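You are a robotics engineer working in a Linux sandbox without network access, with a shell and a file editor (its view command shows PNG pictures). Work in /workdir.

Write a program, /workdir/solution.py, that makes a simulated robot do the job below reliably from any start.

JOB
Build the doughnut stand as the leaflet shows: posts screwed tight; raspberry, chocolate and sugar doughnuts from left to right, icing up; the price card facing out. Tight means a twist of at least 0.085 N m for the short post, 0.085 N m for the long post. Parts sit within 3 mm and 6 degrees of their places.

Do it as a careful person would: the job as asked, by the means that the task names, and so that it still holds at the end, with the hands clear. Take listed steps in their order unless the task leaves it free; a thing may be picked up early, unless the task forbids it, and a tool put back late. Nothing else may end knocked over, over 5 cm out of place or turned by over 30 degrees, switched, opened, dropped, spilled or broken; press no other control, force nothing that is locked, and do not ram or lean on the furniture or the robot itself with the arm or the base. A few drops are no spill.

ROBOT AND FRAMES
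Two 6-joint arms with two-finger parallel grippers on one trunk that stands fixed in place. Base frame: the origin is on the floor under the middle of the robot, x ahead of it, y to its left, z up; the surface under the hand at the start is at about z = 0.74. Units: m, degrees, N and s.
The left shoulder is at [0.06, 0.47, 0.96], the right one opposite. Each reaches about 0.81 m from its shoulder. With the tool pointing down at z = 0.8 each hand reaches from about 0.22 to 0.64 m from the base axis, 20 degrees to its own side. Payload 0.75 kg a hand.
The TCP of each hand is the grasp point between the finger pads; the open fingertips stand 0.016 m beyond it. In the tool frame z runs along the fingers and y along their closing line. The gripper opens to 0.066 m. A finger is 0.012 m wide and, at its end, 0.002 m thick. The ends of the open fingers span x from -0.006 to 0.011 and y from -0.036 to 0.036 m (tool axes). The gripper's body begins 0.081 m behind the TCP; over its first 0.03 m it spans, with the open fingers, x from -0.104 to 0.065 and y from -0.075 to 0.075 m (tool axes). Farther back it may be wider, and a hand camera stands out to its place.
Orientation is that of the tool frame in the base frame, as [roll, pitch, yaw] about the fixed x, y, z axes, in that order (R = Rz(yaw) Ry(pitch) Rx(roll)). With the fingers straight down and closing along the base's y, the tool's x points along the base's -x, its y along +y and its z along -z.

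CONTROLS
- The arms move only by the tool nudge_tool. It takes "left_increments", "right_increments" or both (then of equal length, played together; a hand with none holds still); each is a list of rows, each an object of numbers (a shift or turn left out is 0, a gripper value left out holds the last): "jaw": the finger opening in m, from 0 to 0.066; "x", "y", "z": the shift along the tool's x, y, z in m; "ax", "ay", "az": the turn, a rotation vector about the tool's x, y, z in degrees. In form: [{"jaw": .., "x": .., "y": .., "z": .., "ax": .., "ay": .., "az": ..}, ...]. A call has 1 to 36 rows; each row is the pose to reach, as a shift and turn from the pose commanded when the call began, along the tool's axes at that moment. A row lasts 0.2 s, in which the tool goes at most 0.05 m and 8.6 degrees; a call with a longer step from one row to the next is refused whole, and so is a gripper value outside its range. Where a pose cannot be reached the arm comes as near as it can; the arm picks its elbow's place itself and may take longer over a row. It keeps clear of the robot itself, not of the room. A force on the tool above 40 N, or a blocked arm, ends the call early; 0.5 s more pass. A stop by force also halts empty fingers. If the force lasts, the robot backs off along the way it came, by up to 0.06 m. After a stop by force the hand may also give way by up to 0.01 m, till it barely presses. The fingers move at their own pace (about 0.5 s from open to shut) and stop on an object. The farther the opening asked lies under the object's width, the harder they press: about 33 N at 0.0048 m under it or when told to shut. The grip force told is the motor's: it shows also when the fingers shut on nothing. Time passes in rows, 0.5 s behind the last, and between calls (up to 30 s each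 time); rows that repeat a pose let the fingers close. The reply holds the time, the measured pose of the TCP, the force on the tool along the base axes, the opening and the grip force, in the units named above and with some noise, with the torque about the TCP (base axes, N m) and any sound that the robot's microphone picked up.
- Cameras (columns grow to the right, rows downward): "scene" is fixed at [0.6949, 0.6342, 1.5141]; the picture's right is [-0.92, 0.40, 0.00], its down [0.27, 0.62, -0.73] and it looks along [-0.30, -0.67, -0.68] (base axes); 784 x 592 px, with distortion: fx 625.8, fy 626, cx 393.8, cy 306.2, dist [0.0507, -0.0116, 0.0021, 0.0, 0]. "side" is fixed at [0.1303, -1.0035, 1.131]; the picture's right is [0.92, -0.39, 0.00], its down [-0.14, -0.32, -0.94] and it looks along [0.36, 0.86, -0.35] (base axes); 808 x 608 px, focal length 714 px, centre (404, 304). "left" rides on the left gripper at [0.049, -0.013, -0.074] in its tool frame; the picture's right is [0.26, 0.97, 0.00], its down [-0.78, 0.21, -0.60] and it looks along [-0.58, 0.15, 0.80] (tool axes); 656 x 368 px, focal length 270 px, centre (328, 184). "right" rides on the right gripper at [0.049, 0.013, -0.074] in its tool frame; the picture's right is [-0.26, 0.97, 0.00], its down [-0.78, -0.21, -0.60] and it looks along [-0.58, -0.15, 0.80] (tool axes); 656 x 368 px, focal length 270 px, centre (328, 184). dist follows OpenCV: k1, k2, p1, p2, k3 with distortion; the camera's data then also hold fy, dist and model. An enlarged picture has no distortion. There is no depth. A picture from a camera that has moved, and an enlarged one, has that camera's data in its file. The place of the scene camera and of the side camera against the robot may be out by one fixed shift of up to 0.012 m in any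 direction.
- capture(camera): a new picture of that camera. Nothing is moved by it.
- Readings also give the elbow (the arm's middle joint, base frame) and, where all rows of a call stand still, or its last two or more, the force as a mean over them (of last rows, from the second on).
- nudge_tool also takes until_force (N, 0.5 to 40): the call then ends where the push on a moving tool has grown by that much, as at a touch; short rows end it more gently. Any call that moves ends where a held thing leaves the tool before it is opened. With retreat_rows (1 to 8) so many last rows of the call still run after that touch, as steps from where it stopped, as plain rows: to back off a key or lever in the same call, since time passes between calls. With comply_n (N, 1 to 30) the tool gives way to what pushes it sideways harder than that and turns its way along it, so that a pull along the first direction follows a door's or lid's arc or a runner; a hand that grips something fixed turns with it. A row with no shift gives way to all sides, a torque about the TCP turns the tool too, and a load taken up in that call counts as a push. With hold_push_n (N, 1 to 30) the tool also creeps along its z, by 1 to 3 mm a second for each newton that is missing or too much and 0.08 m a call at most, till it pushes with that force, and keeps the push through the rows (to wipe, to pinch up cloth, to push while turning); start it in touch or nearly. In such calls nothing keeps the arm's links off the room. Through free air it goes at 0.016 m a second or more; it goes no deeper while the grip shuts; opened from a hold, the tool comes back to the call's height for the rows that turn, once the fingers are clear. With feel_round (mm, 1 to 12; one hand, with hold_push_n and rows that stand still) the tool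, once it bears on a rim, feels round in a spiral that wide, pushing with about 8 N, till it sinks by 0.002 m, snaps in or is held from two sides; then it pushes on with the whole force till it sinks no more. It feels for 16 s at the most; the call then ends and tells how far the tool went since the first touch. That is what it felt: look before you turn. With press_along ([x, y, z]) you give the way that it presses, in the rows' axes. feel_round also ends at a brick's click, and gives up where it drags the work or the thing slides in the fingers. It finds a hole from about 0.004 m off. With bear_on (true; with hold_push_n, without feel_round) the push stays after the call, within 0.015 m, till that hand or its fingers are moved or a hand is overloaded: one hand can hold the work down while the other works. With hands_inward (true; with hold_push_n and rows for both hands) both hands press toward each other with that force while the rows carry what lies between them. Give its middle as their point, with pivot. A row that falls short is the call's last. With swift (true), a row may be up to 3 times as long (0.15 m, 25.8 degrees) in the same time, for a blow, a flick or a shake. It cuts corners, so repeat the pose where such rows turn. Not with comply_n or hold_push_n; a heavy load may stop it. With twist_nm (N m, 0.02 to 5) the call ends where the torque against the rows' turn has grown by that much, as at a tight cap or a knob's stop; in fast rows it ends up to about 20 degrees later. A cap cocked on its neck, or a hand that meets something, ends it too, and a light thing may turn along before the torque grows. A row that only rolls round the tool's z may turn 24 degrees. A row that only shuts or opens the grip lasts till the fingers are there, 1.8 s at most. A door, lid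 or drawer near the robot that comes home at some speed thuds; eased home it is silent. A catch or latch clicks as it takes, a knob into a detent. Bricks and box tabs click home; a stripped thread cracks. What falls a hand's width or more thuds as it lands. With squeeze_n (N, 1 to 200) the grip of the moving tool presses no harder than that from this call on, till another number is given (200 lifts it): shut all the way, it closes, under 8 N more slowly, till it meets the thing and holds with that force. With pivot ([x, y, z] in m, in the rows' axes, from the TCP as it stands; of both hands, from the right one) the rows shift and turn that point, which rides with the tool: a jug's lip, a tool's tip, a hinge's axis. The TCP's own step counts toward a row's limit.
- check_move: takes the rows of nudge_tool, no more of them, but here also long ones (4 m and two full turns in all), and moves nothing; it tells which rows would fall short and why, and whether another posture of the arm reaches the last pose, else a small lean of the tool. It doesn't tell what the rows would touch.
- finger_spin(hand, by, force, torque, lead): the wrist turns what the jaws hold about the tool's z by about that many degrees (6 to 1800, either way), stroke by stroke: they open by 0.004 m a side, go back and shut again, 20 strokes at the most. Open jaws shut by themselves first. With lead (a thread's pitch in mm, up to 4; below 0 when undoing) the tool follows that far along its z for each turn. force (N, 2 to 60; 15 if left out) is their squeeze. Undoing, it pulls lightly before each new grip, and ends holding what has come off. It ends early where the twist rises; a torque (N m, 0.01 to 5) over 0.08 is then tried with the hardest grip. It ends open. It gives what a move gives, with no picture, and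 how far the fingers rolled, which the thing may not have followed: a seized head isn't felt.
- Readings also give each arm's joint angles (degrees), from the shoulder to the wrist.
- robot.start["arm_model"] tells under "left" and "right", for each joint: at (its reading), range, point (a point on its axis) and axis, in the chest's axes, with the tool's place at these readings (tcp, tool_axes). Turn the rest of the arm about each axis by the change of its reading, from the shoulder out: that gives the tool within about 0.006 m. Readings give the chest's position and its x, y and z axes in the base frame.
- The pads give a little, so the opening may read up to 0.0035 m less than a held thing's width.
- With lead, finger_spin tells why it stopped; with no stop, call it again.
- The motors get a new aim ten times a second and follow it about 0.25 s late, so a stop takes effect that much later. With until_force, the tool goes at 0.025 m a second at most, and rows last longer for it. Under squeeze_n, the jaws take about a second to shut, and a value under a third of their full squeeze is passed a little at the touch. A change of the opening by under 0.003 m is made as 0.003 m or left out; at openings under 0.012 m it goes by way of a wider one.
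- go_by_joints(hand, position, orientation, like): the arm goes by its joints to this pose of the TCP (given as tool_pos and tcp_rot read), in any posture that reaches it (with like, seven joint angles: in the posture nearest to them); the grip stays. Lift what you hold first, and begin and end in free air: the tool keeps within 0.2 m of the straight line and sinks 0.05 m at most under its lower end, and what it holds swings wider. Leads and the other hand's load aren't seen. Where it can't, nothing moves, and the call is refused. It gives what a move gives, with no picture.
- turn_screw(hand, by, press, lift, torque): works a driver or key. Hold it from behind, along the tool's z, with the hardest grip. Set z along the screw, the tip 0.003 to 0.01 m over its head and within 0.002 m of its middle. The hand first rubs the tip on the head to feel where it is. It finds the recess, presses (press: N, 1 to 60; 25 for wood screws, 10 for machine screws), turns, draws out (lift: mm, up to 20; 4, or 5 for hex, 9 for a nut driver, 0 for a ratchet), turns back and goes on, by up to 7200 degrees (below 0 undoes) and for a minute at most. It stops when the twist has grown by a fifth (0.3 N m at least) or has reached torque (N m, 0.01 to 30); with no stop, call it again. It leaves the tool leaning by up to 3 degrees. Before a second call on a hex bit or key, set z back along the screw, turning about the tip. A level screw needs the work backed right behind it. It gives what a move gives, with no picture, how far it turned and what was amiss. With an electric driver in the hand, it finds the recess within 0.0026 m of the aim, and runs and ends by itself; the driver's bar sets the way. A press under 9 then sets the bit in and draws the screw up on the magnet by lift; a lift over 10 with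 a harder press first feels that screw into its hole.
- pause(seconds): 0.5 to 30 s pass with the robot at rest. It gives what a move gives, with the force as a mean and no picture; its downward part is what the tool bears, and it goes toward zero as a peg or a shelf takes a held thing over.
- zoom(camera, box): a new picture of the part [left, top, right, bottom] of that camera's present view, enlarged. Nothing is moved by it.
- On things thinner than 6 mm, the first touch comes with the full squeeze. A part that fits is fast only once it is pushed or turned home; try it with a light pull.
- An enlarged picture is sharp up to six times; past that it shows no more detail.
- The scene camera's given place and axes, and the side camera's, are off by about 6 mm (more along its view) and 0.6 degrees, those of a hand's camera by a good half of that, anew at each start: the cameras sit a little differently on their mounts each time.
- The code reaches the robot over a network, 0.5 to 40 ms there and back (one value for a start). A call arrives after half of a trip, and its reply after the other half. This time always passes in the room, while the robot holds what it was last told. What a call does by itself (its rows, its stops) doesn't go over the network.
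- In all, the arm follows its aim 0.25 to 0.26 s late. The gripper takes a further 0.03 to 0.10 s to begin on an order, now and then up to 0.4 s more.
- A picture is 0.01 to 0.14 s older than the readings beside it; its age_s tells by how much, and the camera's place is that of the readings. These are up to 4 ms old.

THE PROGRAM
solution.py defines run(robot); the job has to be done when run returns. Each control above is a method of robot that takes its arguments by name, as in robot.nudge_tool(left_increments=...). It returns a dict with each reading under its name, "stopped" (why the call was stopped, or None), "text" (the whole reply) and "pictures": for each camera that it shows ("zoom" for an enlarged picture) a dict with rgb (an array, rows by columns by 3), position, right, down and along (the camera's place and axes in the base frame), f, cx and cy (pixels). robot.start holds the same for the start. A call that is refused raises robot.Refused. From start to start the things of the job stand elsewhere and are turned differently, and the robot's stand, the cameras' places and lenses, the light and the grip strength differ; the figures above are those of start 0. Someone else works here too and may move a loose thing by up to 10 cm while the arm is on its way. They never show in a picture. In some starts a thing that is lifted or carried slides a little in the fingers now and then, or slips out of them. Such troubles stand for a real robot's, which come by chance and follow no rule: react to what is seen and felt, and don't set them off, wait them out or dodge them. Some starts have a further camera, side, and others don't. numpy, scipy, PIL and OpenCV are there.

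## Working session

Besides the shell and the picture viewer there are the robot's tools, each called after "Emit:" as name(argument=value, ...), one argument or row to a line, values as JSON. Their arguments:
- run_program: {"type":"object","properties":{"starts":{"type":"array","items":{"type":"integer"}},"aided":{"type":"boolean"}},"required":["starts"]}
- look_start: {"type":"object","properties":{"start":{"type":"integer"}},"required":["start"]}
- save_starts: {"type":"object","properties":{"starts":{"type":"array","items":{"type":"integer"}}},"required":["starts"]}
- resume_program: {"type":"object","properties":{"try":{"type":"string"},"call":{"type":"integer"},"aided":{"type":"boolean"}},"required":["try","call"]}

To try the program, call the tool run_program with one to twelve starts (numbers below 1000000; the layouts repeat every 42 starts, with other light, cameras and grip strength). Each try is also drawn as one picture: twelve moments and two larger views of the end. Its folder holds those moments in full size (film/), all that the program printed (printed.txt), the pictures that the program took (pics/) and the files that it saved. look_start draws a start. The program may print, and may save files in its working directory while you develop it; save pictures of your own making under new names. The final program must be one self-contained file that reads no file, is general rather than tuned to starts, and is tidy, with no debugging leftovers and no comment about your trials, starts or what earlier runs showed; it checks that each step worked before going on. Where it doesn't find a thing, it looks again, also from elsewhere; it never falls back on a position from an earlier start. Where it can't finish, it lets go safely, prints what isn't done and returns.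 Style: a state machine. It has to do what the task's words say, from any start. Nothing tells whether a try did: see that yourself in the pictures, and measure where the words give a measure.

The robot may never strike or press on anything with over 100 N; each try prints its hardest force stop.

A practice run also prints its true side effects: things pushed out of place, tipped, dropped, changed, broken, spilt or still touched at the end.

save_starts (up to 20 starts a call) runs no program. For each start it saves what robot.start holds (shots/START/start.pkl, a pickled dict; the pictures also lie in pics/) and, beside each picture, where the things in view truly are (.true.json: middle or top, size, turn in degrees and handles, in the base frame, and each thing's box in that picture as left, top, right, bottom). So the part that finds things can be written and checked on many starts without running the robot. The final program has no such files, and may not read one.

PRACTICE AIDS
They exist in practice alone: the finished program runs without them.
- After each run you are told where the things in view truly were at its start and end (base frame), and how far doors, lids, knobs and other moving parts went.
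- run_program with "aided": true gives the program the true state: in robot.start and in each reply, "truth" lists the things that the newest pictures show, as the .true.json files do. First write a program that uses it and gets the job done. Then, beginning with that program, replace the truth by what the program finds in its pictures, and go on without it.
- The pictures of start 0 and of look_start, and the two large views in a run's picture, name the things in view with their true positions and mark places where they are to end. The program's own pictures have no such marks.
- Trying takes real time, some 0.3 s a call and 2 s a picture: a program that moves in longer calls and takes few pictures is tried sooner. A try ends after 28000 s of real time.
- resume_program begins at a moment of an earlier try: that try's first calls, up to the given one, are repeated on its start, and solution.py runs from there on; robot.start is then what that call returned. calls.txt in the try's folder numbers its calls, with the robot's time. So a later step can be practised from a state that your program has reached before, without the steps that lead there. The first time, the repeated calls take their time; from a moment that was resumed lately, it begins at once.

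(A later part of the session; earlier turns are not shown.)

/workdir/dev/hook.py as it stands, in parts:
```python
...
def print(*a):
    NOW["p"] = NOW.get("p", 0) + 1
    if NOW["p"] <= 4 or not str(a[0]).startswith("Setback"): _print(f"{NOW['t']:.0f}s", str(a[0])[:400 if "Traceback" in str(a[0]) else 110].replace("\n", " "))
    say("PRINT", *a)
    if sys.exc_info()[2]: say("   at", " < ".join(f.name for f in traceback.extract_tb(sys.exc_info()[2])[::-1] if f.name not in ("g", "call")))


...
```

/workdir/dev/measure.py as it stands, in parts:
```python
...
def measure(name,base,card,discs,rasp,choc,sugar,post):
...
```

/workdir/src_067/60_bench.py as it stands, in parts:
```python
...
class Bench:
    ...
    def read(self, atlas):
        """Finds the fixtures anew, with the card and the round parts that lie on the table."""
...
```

Emit:
run_program(
  starts=[136,137,138,139,140],
)

```text
start 136: the program ran to its end; ended at 1730 s after 1128 calls; force stops 0; side effects: none; picture: runs/068_start136/film.png
truly, at the start (base frame, m): marble stand base middle [0.48, 0.024, 0.762], turned 33.0 degrees; price card middle [0.376, 0.388, 0.775], turned -86.0 degrees; slate disc middle [0.368, 0.503, 0.744], turned 142.0 degrees; mini raspberry doughnut middle [0.39, -0.265, 0.756], turned 93.0 degrees; mini raspberry doughnut middle [0.559, -0.257, 0.756], turned 160.0 degrees; mini raspberry doughnut middle [0.309, -0.354, 0.756], turned -133.0 degrees; slate disc middle [0.557, 0.489, 0.744], turned 33.0 degrees; mini chocolate doughnut middle [0.305, -0.269, 0.756], turned -66.0 degrees; mini chocolate doughnut middle [0.47, -0.176, 0.756], turned 1.0 degrees; mini chocolate doughnut middle [0.479, -0.346, 0.756], turned 68.0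 degrees; mini chocolate doughnut middle [0.385, -0.18, 0.756], turned 135.0 degrees; slate disc middle [0.402, 0.228, 0.744], turned 69.0 degrees; mini sugar doughnut middle [0.394, -0.35, 0.756], turned -158.0 degrees; mini sugar doughnut middle [0.696, -0.375, 0.75], turned -122.0 degrees; mini sugar doughnut middle [0.474, -0.261, 0.756], turned -24.0 degrees; short post middle [0.57, 0.336, 0.79], turned -59.0 degrees
truly, at the end (base frame, m): marble stand base middle [0.427, 0.106, 0.762], turned 18.0 degrees; price card middle [0.442, 0.061, 0.791], turned 18.0 degrees; slate disc middle [0.42, 0.128, 0.772], turned 60.0 degrees; mini raspberry doughnut middle [0.34, 0.101, 0.808], turned 15.0 degrees; mini raspberry doughnut middle [0.34, 0.1, 0.787], turned -160.0 degrees; mini raspberry doughnut middle [0.34, 0.102, 0.829], turned 150.0 degrees; slate disc middle [0.502, 0.153, 0.772], turned -109.0 degrees; mini chocolate doughnut middle [0.42, 0.128, 0.808], turned 6.0 degrees; mini chocolate doughnut middle [0.421, 0.128, 0.829], turned 11.0 degrees; mini chocolate doughnut middle [0.421, 0.128, 0.85], turned 62.0 degrees; mini chocolate doughnut middle [0.42, 0.127, 0.787], turned -158.0 degrees; slate disc middle [0.34, 0.101, 0.772], turned 56.0 degrees; mini sugar doughnut middle [0.5, 0.153, 0.808], turned -171.0 degrees; mini sugar doughnut middle [0.502, 0.152, 0.829], turned -94.0 degrees; mini sugar doughnut middle [0.502, 0.153, 0.787], turned -32.0 degrees; short post middle [0.339, 0.101, 0.819], turned -110.0 degrees
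Setback in DOUGHNUTS: the chocolate is not where it was
The doughnut stand is built.

start 137: the program ran to its end; ended at 1729 s after 1103 calls; force stops 0; side effects: none; picture: runs/068_start137/film.png
truly, at the start (base frame, m): marble stand base middle [0.51, 0.03, 0.762], turned 18.0 degrees; price card middle [0.32, 0.208, 0.775], turned -121.0 degrees; slate disc middle [0.614, 0.288, 0.744], turned 62.0 degrees; mini raspberry doughnut middle [0.383, -0.304, 0.756], turned 90.0 degrees; mini raspberry doughnut middle [0.559, -0.278, 0.756], turned -10.0 degrees; mini raspberry doughnut middle [0.283, -0.427, 0.756], turned -114.0 degrees; slate disc middle [0.42, 0.282, 0.744], turned -115.0 degrees; mini chocolate doughnut middle [0.298, -0.303, 0.756], turned -69.0 degrees; mini chocolate doughnut middle [0.468, -0.219, 0.756], turned -2.0 degrees; mini chocolate doughnut middle [0.467, -0.389, 0.756], turned 65.0 degrees; mini chocolate doughnut middle [0.383, -0.219, 0.756], turned 132.0 degrees; slate disc middle [0.294, 0.031, 0.744], turned 121.0 degrees; mini sugar doughnut middle [0.382, -0.389, 0.756], turned -161.0 degrees; mini sugar doughnut middle [0.728, -0.239, 0.75], turned 4.0 degrees; mini sugar doughnut middle [0.468, -0.304, 0.756], turned -27.0 degrees; short post middle [0.519, 0.308, 0.79], turned -97.0 degrees
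truly, at the end (base frame, m): marble stand base middle [0.425, 0.1, 0.762], turned 14.0 degrees; price card middle [0.437, 0.053, 0.791], turned 14.0 degrees; slate disc middle [0.504, 0.141, 0.772], turned -14.0 degrees; mini raspberry doughnut middle [0.337, 0.1, 0.808], turned 16.0 degrees; mini raspberry doughnut middle [0.338, 0.1, 0.787], turned 31.0 degrees; mini raspberry doughnut middle [0.338, 0.102, 0.829], turned -53.0 degrees; slate disc middle [0.338, 0.101, 0.772], turned -142.0 degrees; mini chocolate doughnut middle [0.421, 0.121, 0.808], turned -5.0 degrees; mini chocolate doughnut middle [0.421, 0.121, 0.829], turned -8.0 degrees; mini chocolate doughnut middle [0.42, 0.122, 0.85], turned 68.0 degrees; mini chocolate doughnut middle [0.421, 0.121, 0.787], turned -166.0 degrees; slate disc middle [0.421, 0.122, 0.772], turned 95.0 degrees; mini sugar doughnut middle [0.502, 0.142, 0.808], turned -176.0 degrees; mini sugar doughnut middle [0.503, 0.142, 0.829], turned 95.0 degrees; mini sugar doughnut middle [0.503, 0.141, 0.787], turned -44.0 degrees; short post middle [0.503, 0.141, 0.819], turned 169.0 degrees
The doughnut stand is built.

start 138: the program ran to its end; ended at 2093 s after 1273 calls; force stops 0; side effects: none; picture: runs/068_start138/film.png
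truly, at the start (base frame, m): marble stand base middle [0.474, 0.026, 0.762], turned 93.0 degrees; price card middle [0.361, 0.228, 0.775], turned -99.0 degrees; slate disc middle [0.349, 0.076, 0.744], turned -79.0 degrees; mini raspberry doughnut middle [0.47, -0.322, 0.756], turned 103.0 degrees; mini raspberry doughnut middle [0.65, -0.254, 0.756], turned -104.0 degrees; mini raspberry doughnut middle [0.342, -0.499, 0.75], turned 170.0 degrees; slate disc middle [0.663, -0.086, 0.744], turned -143.0 degrees; mini chocolate doughnut middle [0.387, -0.34, 0.756], turned -56.0 degrees; mini chocolate doughnut middle [0.535, -0.22, 0.756], turned 11.0 degrees; mini chocolate doughnut middle [0.572, -0.386, 0.756], turned 78.0 degrees; mini chocolate doughnut middle [0.452, -0.239, 0.756], turned 145.0 degrees; slate disc middle [0.692, 0.301, 0.744], turned -41.0 degrees; mini sugar doughnut middle [0.489, -0.405, 0.756], turned -148.0 degrees; mini sugar doughnut middle [0.693, -0.412, 0.754], turned -95.0 degrees; mini sugar doughnut middle [0.553, -0.303, 0.756], turned -14.0 degrees; short post middle [0.553, 0.281, 0.79], turned -123.0 degrees
truly, at the end (base frame, m): marble stand base middle [0.362, 0.034, 0.762], turned 91.0 degrees; price card middle [0.41, 0.035, 0.791], turned 91.0 degrees; slate disc middle [0.341, -0.051, 0.772], turned -55.0 degrees; mini raspberry doughnut middle [0.34, -0.052, 0.808], turned 99.0 degrees; mini raspberry doughnut middle [0.341, -0.05, 0.829], turned -57.0 degrees; mini raspberry doughnut middle [0.342, -0.05, 0.787], turned -119.0 degrees; slate disc middle [0.337, 0.119, 0.772], turned -132.0 degrees; mini chocolate doughnut middle [0.34, 0.036, 0.808], turned -8.0 degrees; mini chocolate doughnut middle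 [0.34, 0.035, 0.85], turned 23.0 degrees; mini chocolate doughnut middle [0.339, 0.034, 0.829], turned 132.0 degrees; mini chocolate doughnut middle [0.338, 0.033, 0.787], turned 176.0 degrees; slate disc middle [0.339, 0.034, 0.772], turned -65.0 degrees; mini sugar doughnut middle [0.338, 0.117, 0.808], turned -168.0 degrees; mini sugar doughnut middle [0.339, 0.118, 0.829], turned -13.0 degrees; mini sugar doughnut middle [0.338, 0.12, 0.787], turned 17.0 degrees; short post middle [0.341, -0.051, 0.819], turned -150.0 degrees
The doughnut stand is built.

start 139: the program ran to its end; ended at 1634 s after 1054 calls; force stops 0; side effects: none; picture: runs/068_start139/film.png
truly, at the start (base frame, m): marble stand base middle [0.356, 0.068, 0.762], turned -75.0 degrees; price card middle [0.297, 0.378, 0.775], turned -70.0 degrees; slate disc middle [0.42, 0.302, 0.744], turned 117.0 degrees; mini raspberry doughnut middle [0.433, -0.242, 0.756], turned 91.0 degrees; mini raspberry doughnut middle [0.657, -0.228, 0.754], turned 167.0 degrees; mini raspberry doughnut middle [0.338, -0.367, 0.756], turned 134.0 degrees; slate disc middle [0.408, 0.42, 0.744], turned -113.0 degrees; mini chocolate doughnut middle [0.348, -0.243, 0.756], turned -68.0 degrees; mini chocolate doughnut middle [0.516, -0.156, 0.756], turned -1.0 degrees; mini chocolate doughnut middle [0.519, -0.326, 0.756], turned 66.0 degrees; mini chocolate doughnut middle [0.431, -0.157, 0.756], turned 133.0 degrees; slate disc middle [0.623, 0.057, 0.744], turned -148.0 degrees; mini sugar doughnut middle [0.434, -0.327, 0.756], turned -160.0 degrees; mini sugar doughnut middle [0.735, -0.211, 0.75], turned -92.0 degrees; mini sugar doughnut middle [0.518, -0.241, 0.756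], turned -26.0 degrees; short post middle [0.603, 0.253, 0.79], turned -127.0 degrees
truly, at the end (base frame, m): marble stand base middle [0.364, 0.056, 0.762], turned -79.0 degrees; price card middle [0.316, 0.047, 0.791], turned -79.0 degrees; slate disc middle [0.386, 0.06, 0.772], turned 128.0 degrees; mini raspberry doughnut middle [0.368, 0.144, 0.787], turned 42.0 degrees; mini raspberry doughnut middle [0.369, 0.144, 0.829], turned -147.0 degrees; mini raspberry doughnut middle [0.368, 0.143, 0.808], turned 78.0 degrees; slate disc middle [0.369, 0.143, 0.772], turned -153.0 degrees; mini chocolate doughnut middle [0.386, 0.06, 0.85], turned 179.0 degrees; mini chocolate doughnut middle [0.386, 0.061, 0.829], turned 23.0 degrees; mini chocolate doughnut middle [0.385, 0.061, 0.808], turned 105.0 degrees; mini chocolate doughnut middle [0.386, 0.061, 0.787], turned 164.0 degrees; slate disc middle [0.402, -0.024, 0.772], turned -166.0 degrees; mini sugar doughnut middle [0.402, -0.023, 0.808], turned -117.0 degrees; mini sugar doughnut middle [0.403, -0.022, 0.829], turned 12.0 degrees; mini sugar doughnut middle [0.403, -0.024, 0.787], turned 16.0 degrees; short post middle [0.402, -0.023, 0.819], turned -176.0 degrees
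The doughnut stand is built.

start 140: the program ran to its end; ended at 1829 s after 1168 calls; force stops 0; side effects: none; picture: runs/068_start140/film.png
truly, at the start (base frame, m): marble stand base middle [0.51, 0.04, 0.762], turned -80.0 degrees; price card middle [0.332, 0.248, 0.775], turned -79.0 degrees; slate disc middle [0.692, 0.286, 0.744], turned 6.0 degrees; mini raspberry doughnut middle [0.485, -0.258, 0.756], turned 86.0 degrees; mini raspberry doughnut middle [0.672, -0.258, 0.756], turned 92.0 degrees; mini raspberry doughnut middle [0.446, -0.504, 0.75], turned 103.0 degrees; slate disc middle [0.456, 0.349, 0.744], turned -122.0 degrees; mini chocolate doughnut middle [0.4, -0.252, 0.756], turned -73.0 degrees; mini chocolate doughnut middle [0.576, -0.179, 0.756], turned -6.0 degrees; mini chocolate doughnut middle [0.563, -0.349, 0.756], turned 61.0 degrees; mini chocolate doughnut middle [0.491, -0.173, 0.756], turned 128.0 degrees; slate disc middle [0.646, 0.132, 0.744], turned -99.0 degrees; mini sugar doughnut middle [0.479, -0.343, 0.756], turned -165.0 degrees; mini sugar doughnut middle [0.667, -0.405, 0.755], turned 96.0 degrees; mini sugar doughnut middle [0.57, -0.264, 0.756], turned -31.0 degrees; short post middle [0.598, 0.325, 0.79], turned -93.0 degrees
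truly, at the end (base frame, m): marble stand base middle [0.383, 0.037, 0.762], turned -94.0 degrees; price card middle [0.335, 0.04, 0.791], turned -94.0 degrees; slate disc middle [0.399, -0.049, 0.772], turned -8.0 degrees; mini raspberry doughnut middle [0.412, 0.119, 0.808], turned 75.0 degrees; mini raspberry doughnut middle [0.411, 0.12, 0.787], turned 107.0 degrees; mini raspberry doughnut middle [0.41, 0.121, 0.829], turned -71.0 degrees; slate disc middle [0.411, 0.12, 0.772], turned -157.0 degrees; mini chocolate doughnut middle [0.405, 0.035, 0.85], turned -14.0 degrees; mini chocolate doughnut middle [0.405, 0.036, 0.829], turned 9.0 degrees; mini chocolate doughnut middle [0.405, 0.036, 0.808], turned 97.0 degrees; mini chocolate doughnut middle [0.405, 0.036, 0.787], turned 156.0 degrees; slate disc middle [0.406, 0.036, 0.772], turned -4.0 degrees; mini sugar doughnut middle [0.4, -0.049, 0.787], turned -120.0 degrees; mini sugar doughnut middle [0.4, -0.048, 0.829], turned 32.0 degrees; mini sugar doughnut middle [0.4, -0.049, 0.808], turned 15.0 degrees; short post middle [0.4, -0.049, 0.819], turned -158.0 degrees
The doughnut stand is built.
```

```bash
cd /workdir && cat dev/measure.py | head -30; cat dev/ends.py
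```

```text
import numpy as np
def measure(name,base,card,discs,rasp,choc,sugar,post):
    pts=lambda s:np.array(s,float).reshape(-1,2)
    discs=pts(discs);local=np.array([[-85,22],[0,22],[85,22]],float)
    def place(p,l):
        a=np.radians(p[2]);return p[:2]+l@np.array([[np.cos(a),np.sin(a)],[-np.sin(a),np.cos(a)]])
    from scipy.optimize import least_squares
    base=np.array(base,float)
    def res(p):
        s=place(p,local);near=lambda q:s[np.linalg.norm(s-q,axis=1).argmin()]-q
        return np.r_[(p-base)/0.3,np.concatenate([near(d) for d in discs])/0.5,near(np.array(post))/0.3]
    p=least_squares(res,base).x;s=place(p,local)
    f=lambda a:' '.join('%.1f'%x for x in a)
    offs=[np.linalg.norm(pts(r)-s[i],axis=1) for i,r in enumerate((rasp,choc,sugar))]
    print(name,'disc',f(np.linalg.norm(s[:,None]-discs,axis=2).min(1)),'| rasp',f(offs[0]),'| choc',f(offs[1]),'| sugar',f(offs[2]),'| card %.1f yaw %.0f'%(np.linalg.norm(place(p,np.array([0,-48.]))-card[:2]),card[2]-p[2]),'| worst %.1f'%np.concatenate(offs).max())
if __name__=='__main__':
    measure(32,(429,108,12),(439,60,12),(509,146,425,129,342,111),(342,113,341,111,341,112),(425,129,426,130,425,130,425,129),(507,146,508,146,508,145),(508,146))
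    measure(33,(376,33,-89),(328,33,-88),(396,119,400,-51,397,35),(396,119,395,120,397,119),(398,34,398,33,397,35,398,35),(400,-52,401,-49,400,-50),(396,119))
    measure(34,(386,49,89),(434,48,89),(362,-35,364,50,366,135),(362,-38,363,-36,364,-35),(365,49,365,50,364,49,363,49),(367,134,366,135,367,136),(363,-36))
    measure(35,(422,191,-14),(410,145,-14),(345,232,509,192,427,212),(344,233,345,233,344,233),(428,212,427,214,428,214,426,212),(510,192,510,192,511,191),(510,192))
    measure(36,(385,76,56),(425,49,56),(320,17,367,87,414,159),(318,16,320,17,319,18),(367,88,367,88,366,89,368,88),(415,158,415,159,415,159),(414,159))
    measure(37,(405,63,-123),(365,89,-123),(470,122,377,-20,424,51),(470,123,470,122,470,122),(423,52,424,51,424,51,424,52),(376,-22,378,-18,377,-20),(470,122))
    measure(38,(463,139,-119),(421,163,-119),(441,55,482,129,523,204),(523,204,523,203,523,203),(482,131,483,130,482,129,482,127),(441,55,441,55,442,55),(523,203))
    measure(39,(326,-16,-86),(278,-20,-86),(342,70,352,-100,348,-14),(343,69,343,69,342,70),(348,-16,348,-14,347,-16,347,-14),(354,-101,353,-100,353,-101),(343,70))
    measure(40,(406,78,8),(412,31,8),(487,112,319,88,403,99),(319,88,319,88,319,88),(403,100,403,100,403,99,403,99),(487,111,487,112,487,112),(487,112))
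    measure(41,(393,67,-117),(350,90,-117),(412,57,450,133,373,-19),(451,133,452,133,451,132),(413,56,412,58,412,57,411,56),(372,-19,374,-18,374,-19),(451,133))
import glob,os,sys,cv2,numpy as np
rows=[]
for d in sorted(sum((glob.glob(f'/workdir/runs/{a}_*') for a in sys.argv[2:]),[])):
    ps=sorted(glob.glob(d+'/pics/*.png'),key=lambda p:int(os.path.basename(p).split('_')[0]))[-5:]
    ims=[cv2.resize(cv2.imread(p)[:330,110:546],(380,288)) for p in ps]
    cv2.putText(ims[0],d.split('start')[-1],(5,28),0,1,(0,255,255),2)
    rows.append(np.hstack(ims))
cv2.imwrite(sys.argv[1],np.vstack(rows))
```

```bash
cd /workdir/dev && cat > m2.py <<'EOF'
from measure import measure
measure(131,(354,67,-89),(306,65,-88),(374,152,376,68,378,-18),(374,152,374,153,374,152),(377,66,376,67,377,67,376,68),(379,-18,378,-18,379,-17),(374,152))
measure(132,(436,149,-99),(389,157,-99),(443,62,471,229,458,145),(471,229,470,231,471,229),(457,145,457,146,457,145,457,145),(443,62,444,61,444,62),(471,229))
measure(133,(384,76,1),(384,28,1),(383,99,468,101,298,97),(298,97,298,97,299,96),(384,98,384,99,383,99,382,97),(468,100,468,101,468,101),(298,96))
measure(134,(422,96,10),(430,48,10),(418,118,334,103,501,133),(334,103,334,103,335,103),(417,117,416,118,418,118,417,118),(501,132,502,133,502,133),(334,103))
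measure(135,(388,71,4),(392,23,4),(472,99,387,92,303,87),(301,85,303,87,302,86),(387,93,386,92,387,93,386,92),(471,98,472,99,471,99),(472,99))
measure(136,(427,106,18),(442,61,18),(420,128,502,153,340,101),(340,101,340,100,340,102),(420,128,421,128,421,128,420,127),(500,153,502,152,502,153),(339,101))
measure(137,(425,100,14),(437,53,14),(504,141,338,101,421,122),(337,100,338,100,338,102),(421,121,421,121,420,122,421,121),(502,142,503,142,503,141),(503,141))
measure(138,(362,34,91),(410,35,91),(341,-51,337,119,339,34),(340,-52,341,-50,342,-50),(340,36,340,35,339,34,338,33),(338,117,339,118,338,120),(341,-51))
measure(139,(364,56,-79),(316,47,-79),(386,60,369,143,402,-24),(368,144,369,144,368,143),(386,60,386,61,385,61,386,61),(402,-23,403,-22,403,-24),(402,-23))
measure(140,(383,37,-94),(335,40,-94),(399,-49,411,120,406,36),(412,119,411,120,410,121),(405,35,405,36,405,36,405,36),(400,-49,400,-48,400,-49),(400,-49))
EOF
python3 m2.py; cd ..; python3 dev/ends.py out/e67.png 067; python3 dev/ends.py out/e68.png 068; cmp solution.py dev/solution_067.txt && cmp solution.py runs/068_start140/solution.py && echo final-is-the-evaluated-file; for s in 132 134; do grep -n "left the tool" -B2 -A1 runs/067_start$s/calls.txt | cut -c1-220; done
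```

```text
131 disc 0.3 0.7 0.4 | rasp 0.3 0.7 0.3 | choc 1.7 0.3 1.1 0.7 | sugar 1.2 0.4 1.4 | card 0.8 yaw 1 | worst 1.7
132 disc 0.2 0.6 0.9 | rasp 0.2 2.1 0.2 | choc 0.5 0.8 0.5 0.5 | sugar 0.9 0.5 0.6 | card 0.8 yaw 0 | worst 2.1
133 disc 0.7 0.6 0.5 | rasp 0.7 0.7 0.9 | choc 0.9 1.1 0.6 1.8 | sugar 0.5 0.5 0.5 | card 1.0 yaw -0 | worst 1.8
134 disc 0.2 0.2 0.6 | rasp 0.2 0.2 0.9 | choc 1.2 1.8 0.2 0.8 | sugar 0.9 0.5 0.5 | card 1.0 yaw -0 | worst 1.8
135 disc 0.8 0.9 0.3 | rasp 2.3 0.8 0.9 | choc 0.1 1.3 0.1 1.3 | sugar 1.2 0.3 0.8 | card 0.1 yaw -0 | worst 2.3
136 disc 0.6 0.9 0.8 | rasp 0.6 1.2 1.1 | choc 0.9 1.1 1.1 0.3 | sugar 1.2 1.4 0.8 | card 0.6 yaw 0 | worst 1.4
137 disc 0.4 0.9 1.0 | rasp 1.6 1.4 0.7 | choc 0.6 0.6 0.8 0.6 | sugar 1.3 0.8 0.2 | card 0.3 yaw 0 | worst 1.6
138 disc 0.2 0.5 0.8 | rasp 1.4 1.1 1.4 | choc 2.2 1.3 0.5 1.7 | sugar 1.9 1.5 1.2 | card 0.6 yaw -0 | worst 2.2
139 disc 0.6 0.4 0.7 | rasp 1.3 0.6 1.3 | choc 0.4 1.0 1.1 1.0 | sugar 0.3 1.6 1.2 | card 1.0 yaw -0 | worst 1.6
140 disc 0.5 0.8 0.7 | rasp 1.8 0.5 1.1 | choc 0.7 0.5 0.5 0.5 | sugar 0.4 1.2 0.4 | card 0.6 yaw -0 | worst 1.8
final-is-the-evaluated-file
```

View /workdir/out/e67.png

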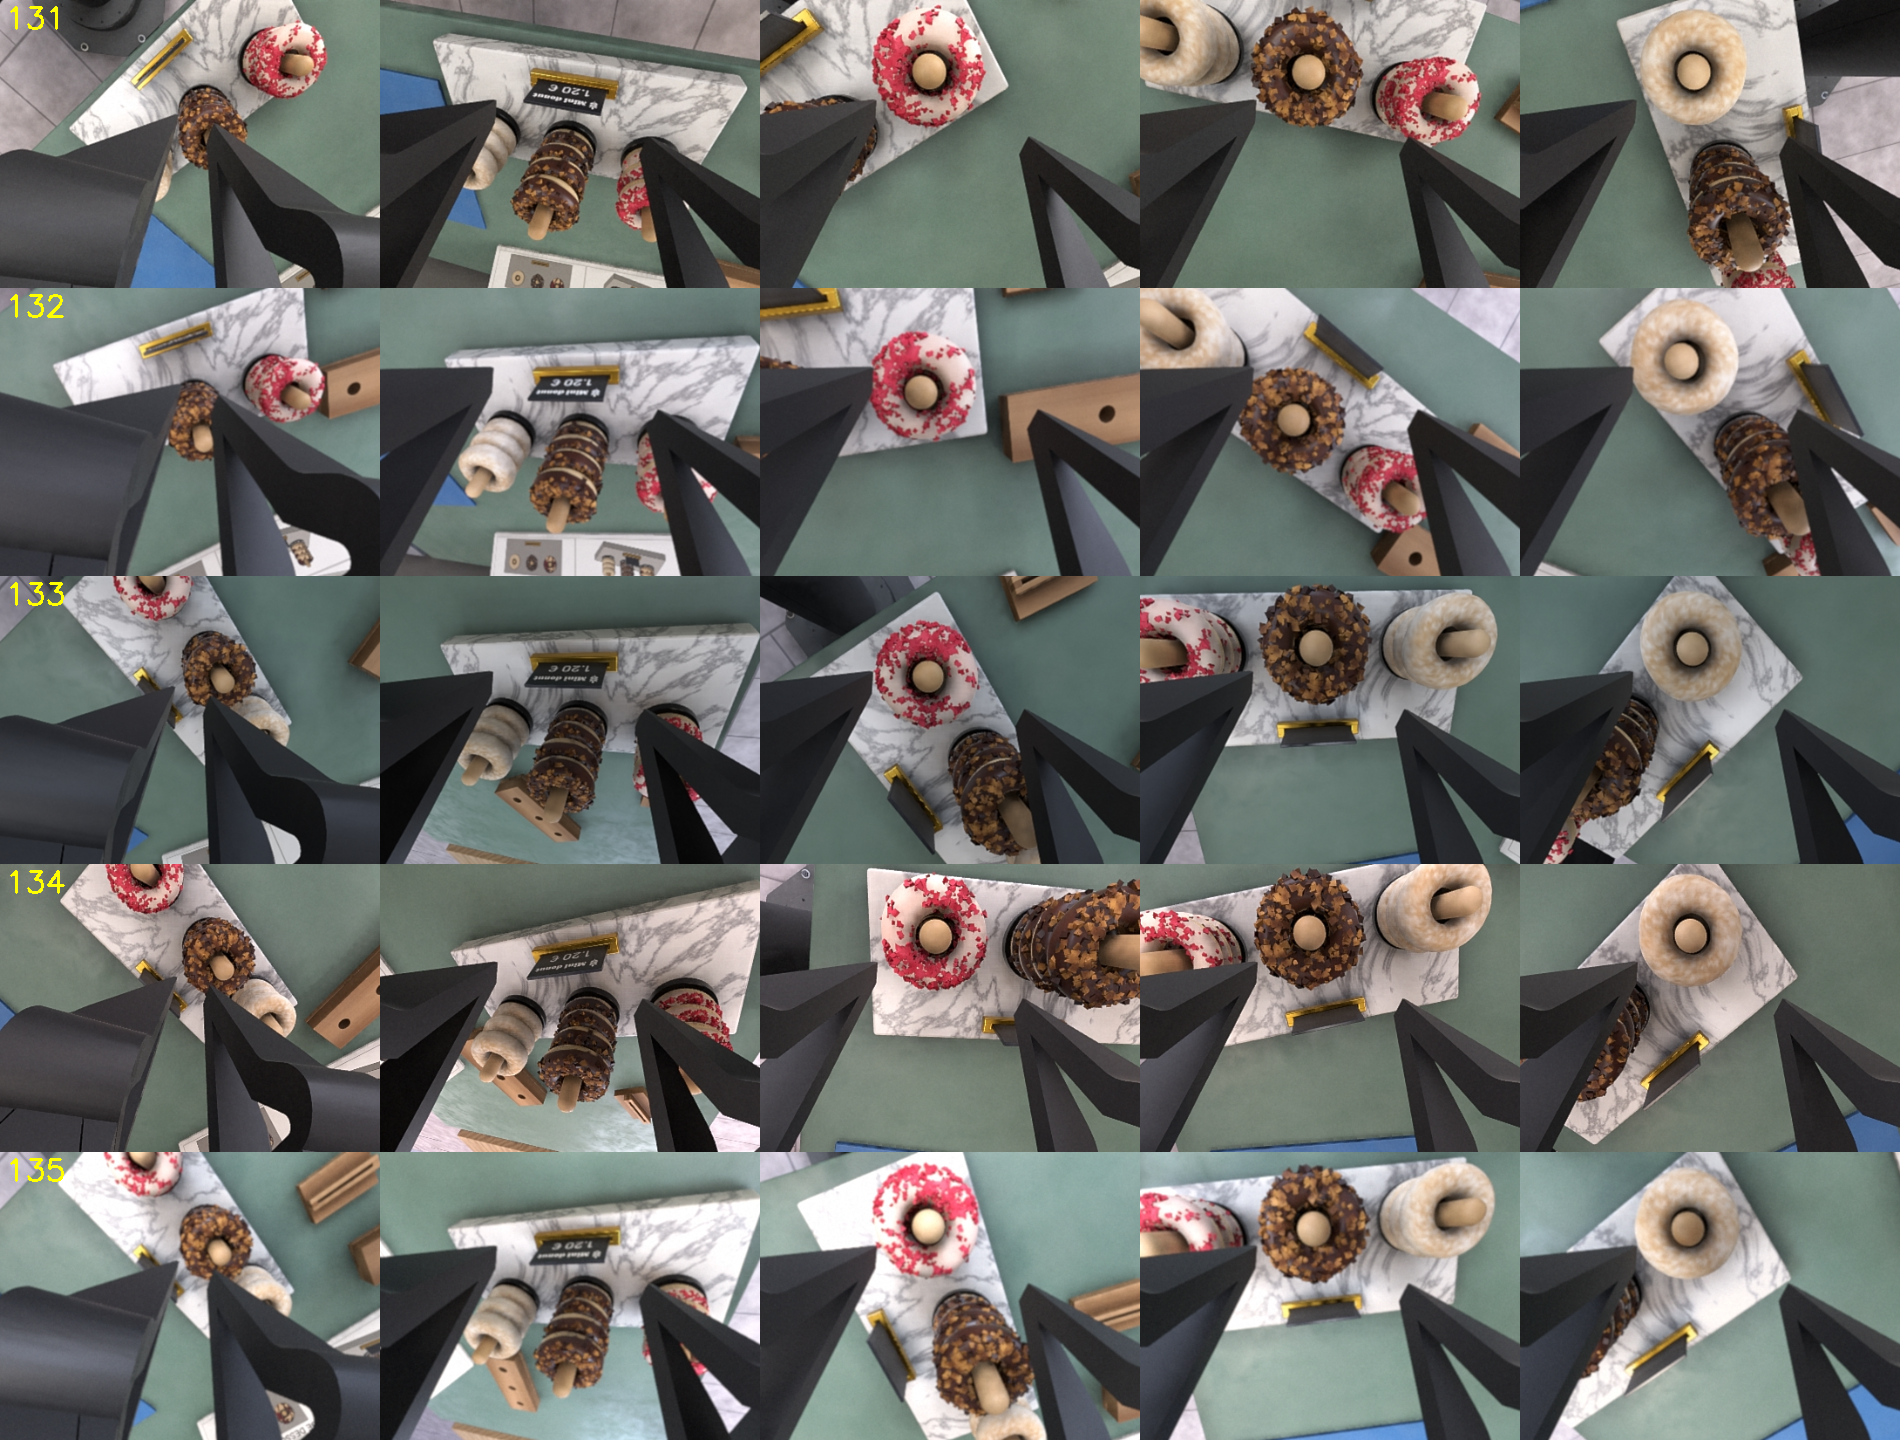

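View /workdir/out/e68.png

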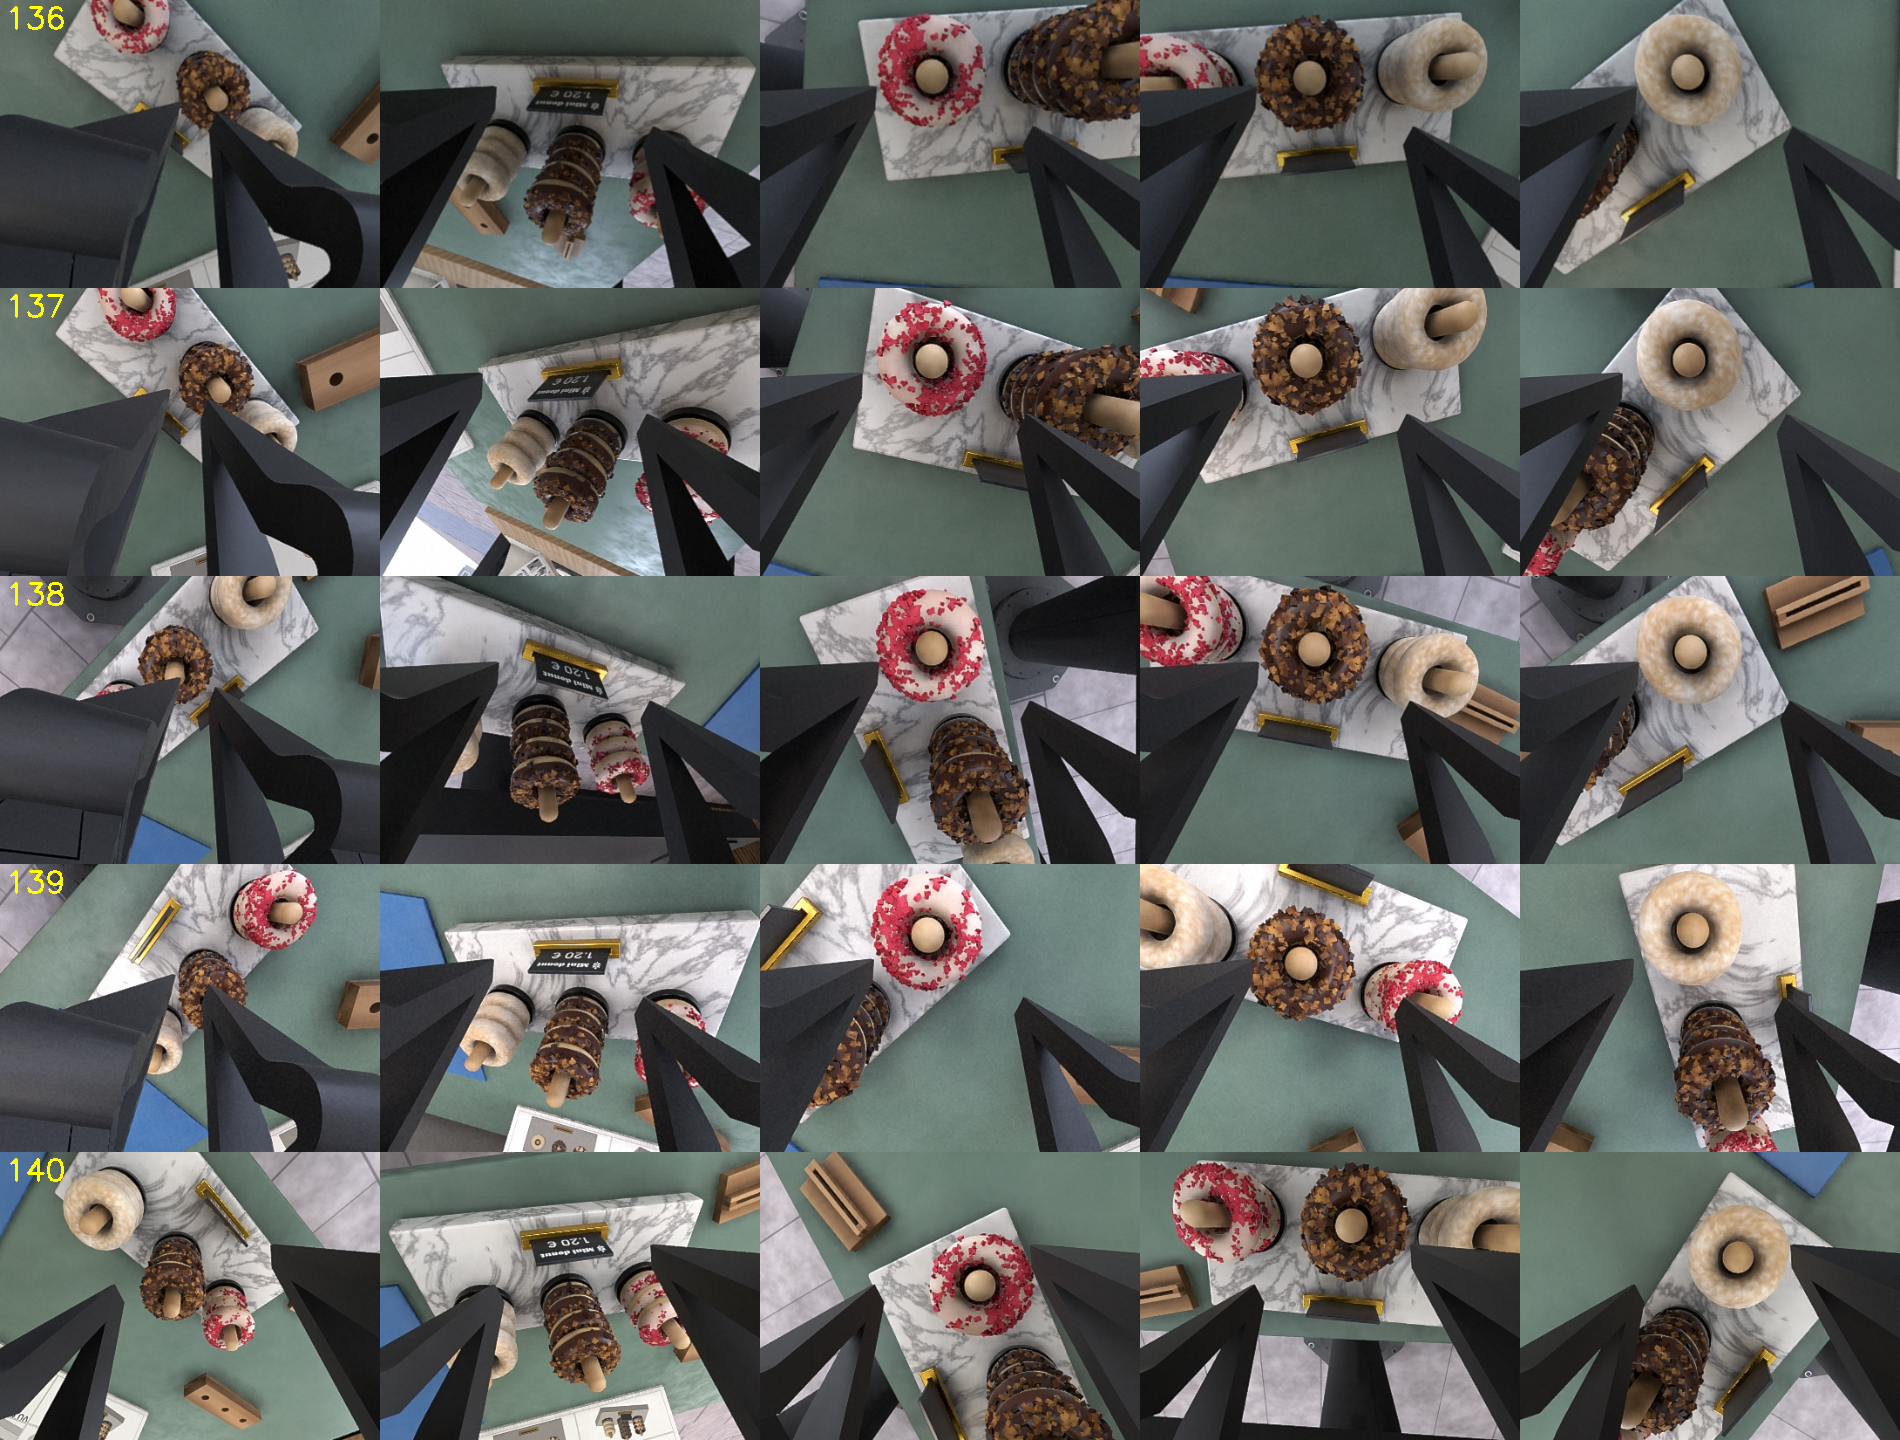

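```bash
cd /workdir && for s in 132 134; do grep -n "pause" runs/067_start$s/calls.txt | cut -c1-120; done; python3 - <<'EOF'
import glob,os,re,cv2,numpy as np
rows=[]
for s in (132,134):
    d=f'/workdir/runs/067_start{s}'
    L=open(d+'/calls.txt').read().splitlines()
    n=next(int(re.match(r'\s*(\d+)',l)[1]) for l in L if 'pause' in l and re.match(r'\s*\d',l))
    ps=sorted(glob.glob(d+'/pics/*.png'),key=lambda p:int(os.path.basename(p).split('_')[0]))
    ids=[int(os.path.basename(p).split('_')[0]) for p in ps]
    caps=sum('capture' in l for l in L[:n]);print(s,n,caps,len(ps),ids[-1])
    key=n if ids[-1]>600 else caps
    k=sum(i<=key for i in ids)
    ims=[]
    for p in ps[k-2:k+2]:
        im=cv2.resize(cv2.imread(p),(460,258));cv2.putText(im,f'{s} '+os.path.basename(p),(5,20),0,.6,(0,255,255),2);ims.append(im)
    rows.append(np.hstack(ims))
cv2.imwrite('/workdir/out/slips.png',np.vstack(rows))
EOF
n=$(grep -n pause runs/067_start134/calls.txt | head -1 | cut -d: -f1); sed -n "$((n-10)),${n}p" runs/067_start134/calls.txt | cut -c1-200
```

```text
731:731 1038.1 s pause
1178:1178 1787.5 s pause
134:134 258.3 s pause
961:961 1536.3 s pause
132 731 105 266 1430
134 134 49 260 1336
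124 246.7 s nudge_tool
125 246.7 s capture
126 248.1 s nudge_tool
127 248.1 s capture
128 249.5 s nudge_tool
129 251.0 s nudge_tool
130 252.5 s nudge_tool
131 254.1 s nudge_tool
132 254.1 s capture
133 256.8 s nudge_tool
134 258.3 s pause
```

View /workdir/out/slips.png

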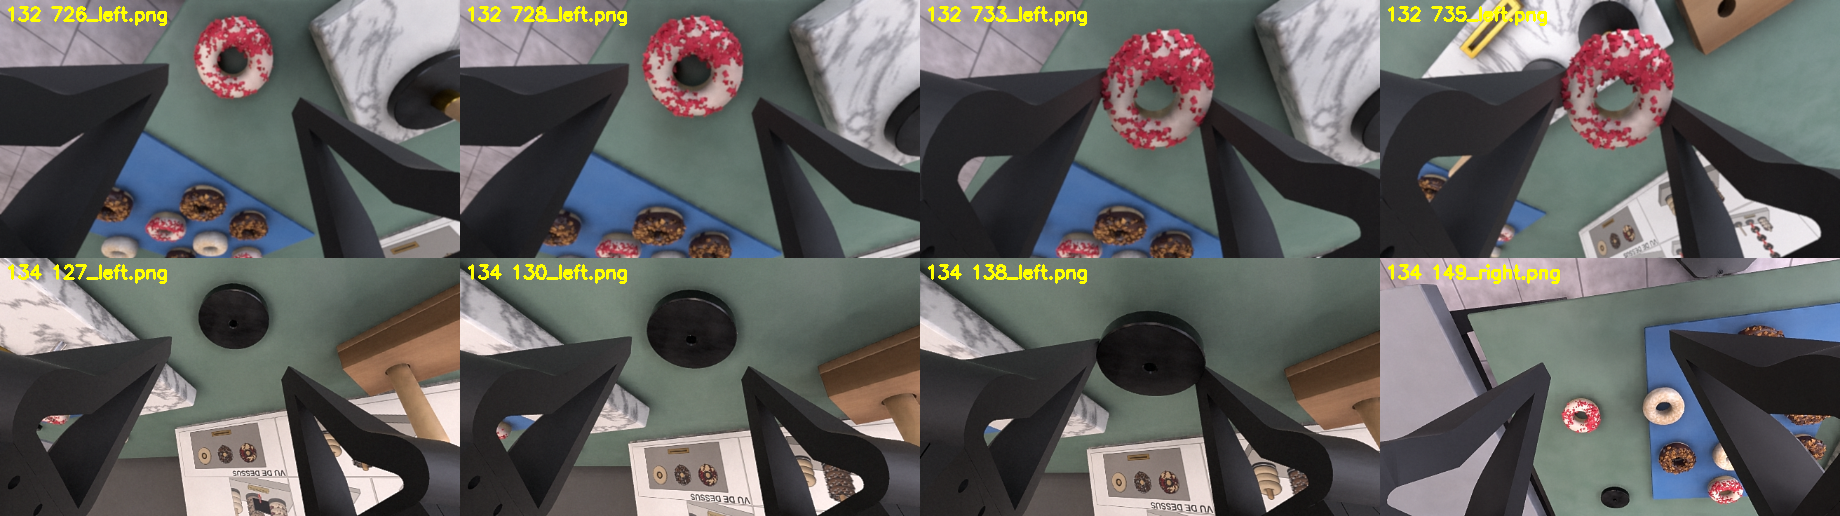

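```bash
cd /workdir && python3 - <<'EOF'
import glob,os,cv2,numpy as np
rows=[]
for s,caps in ((132,105),(134,49)):
    d=f'/workdir/runs/067_start{s}'
    ps=sorted((p for p in glob.glob(d+'/pics/*.png') if not os.path.basename(p).startswith('000')),key=lambda p:int(os.path.basename(p).split('_')[0]))
    ims=[]
    for p in ps[caps-3:caps+1]:
        im=cv2.resize(cv2.imread(p),(460,258));cv2.putText(im,f'{s} '+os.path.basename(p),(5,20),0,.6,(0,255,255),2);ims.append(im)
    rows.append(np.hstack(ims))
cv2.imwrite('/workdir/out/slips2.png',np.vstack(rows))
EOF
cmp solution.py dev/solution_067.txt && echo unchanged
```

```text
unchanged
```

View /workdir/out/slips2.png

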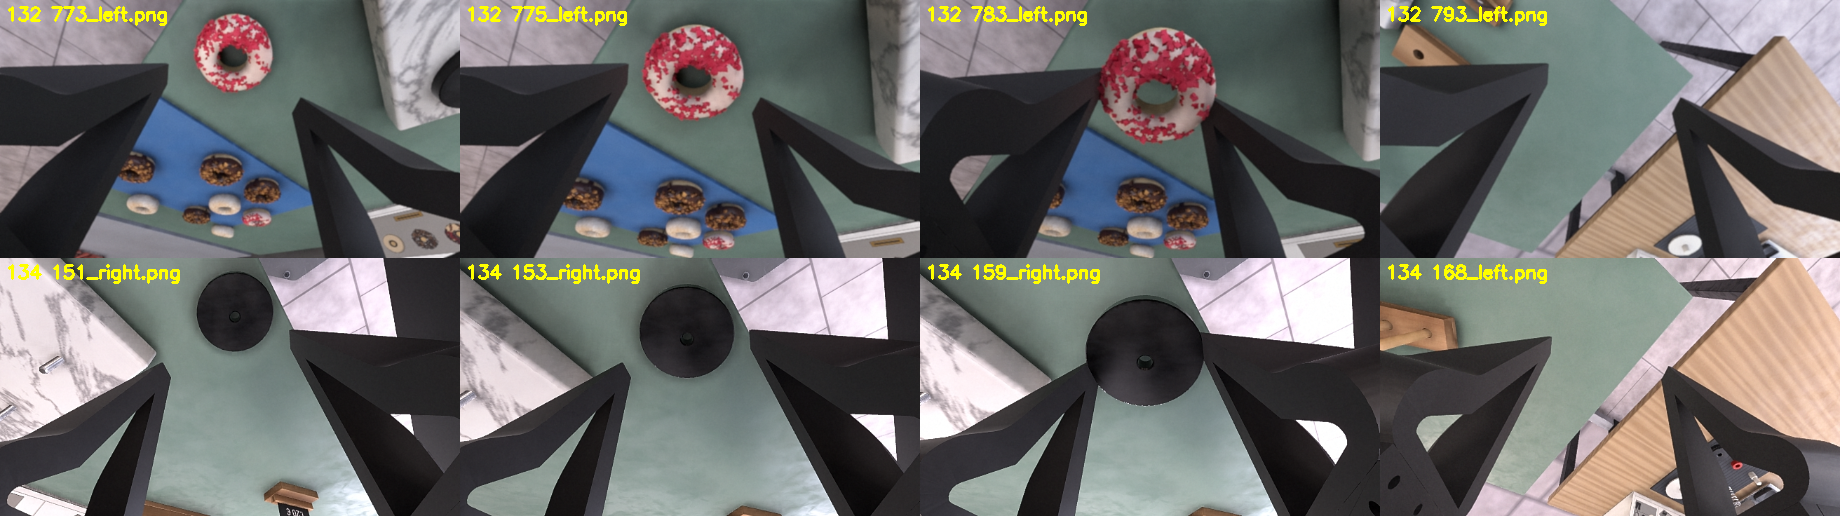

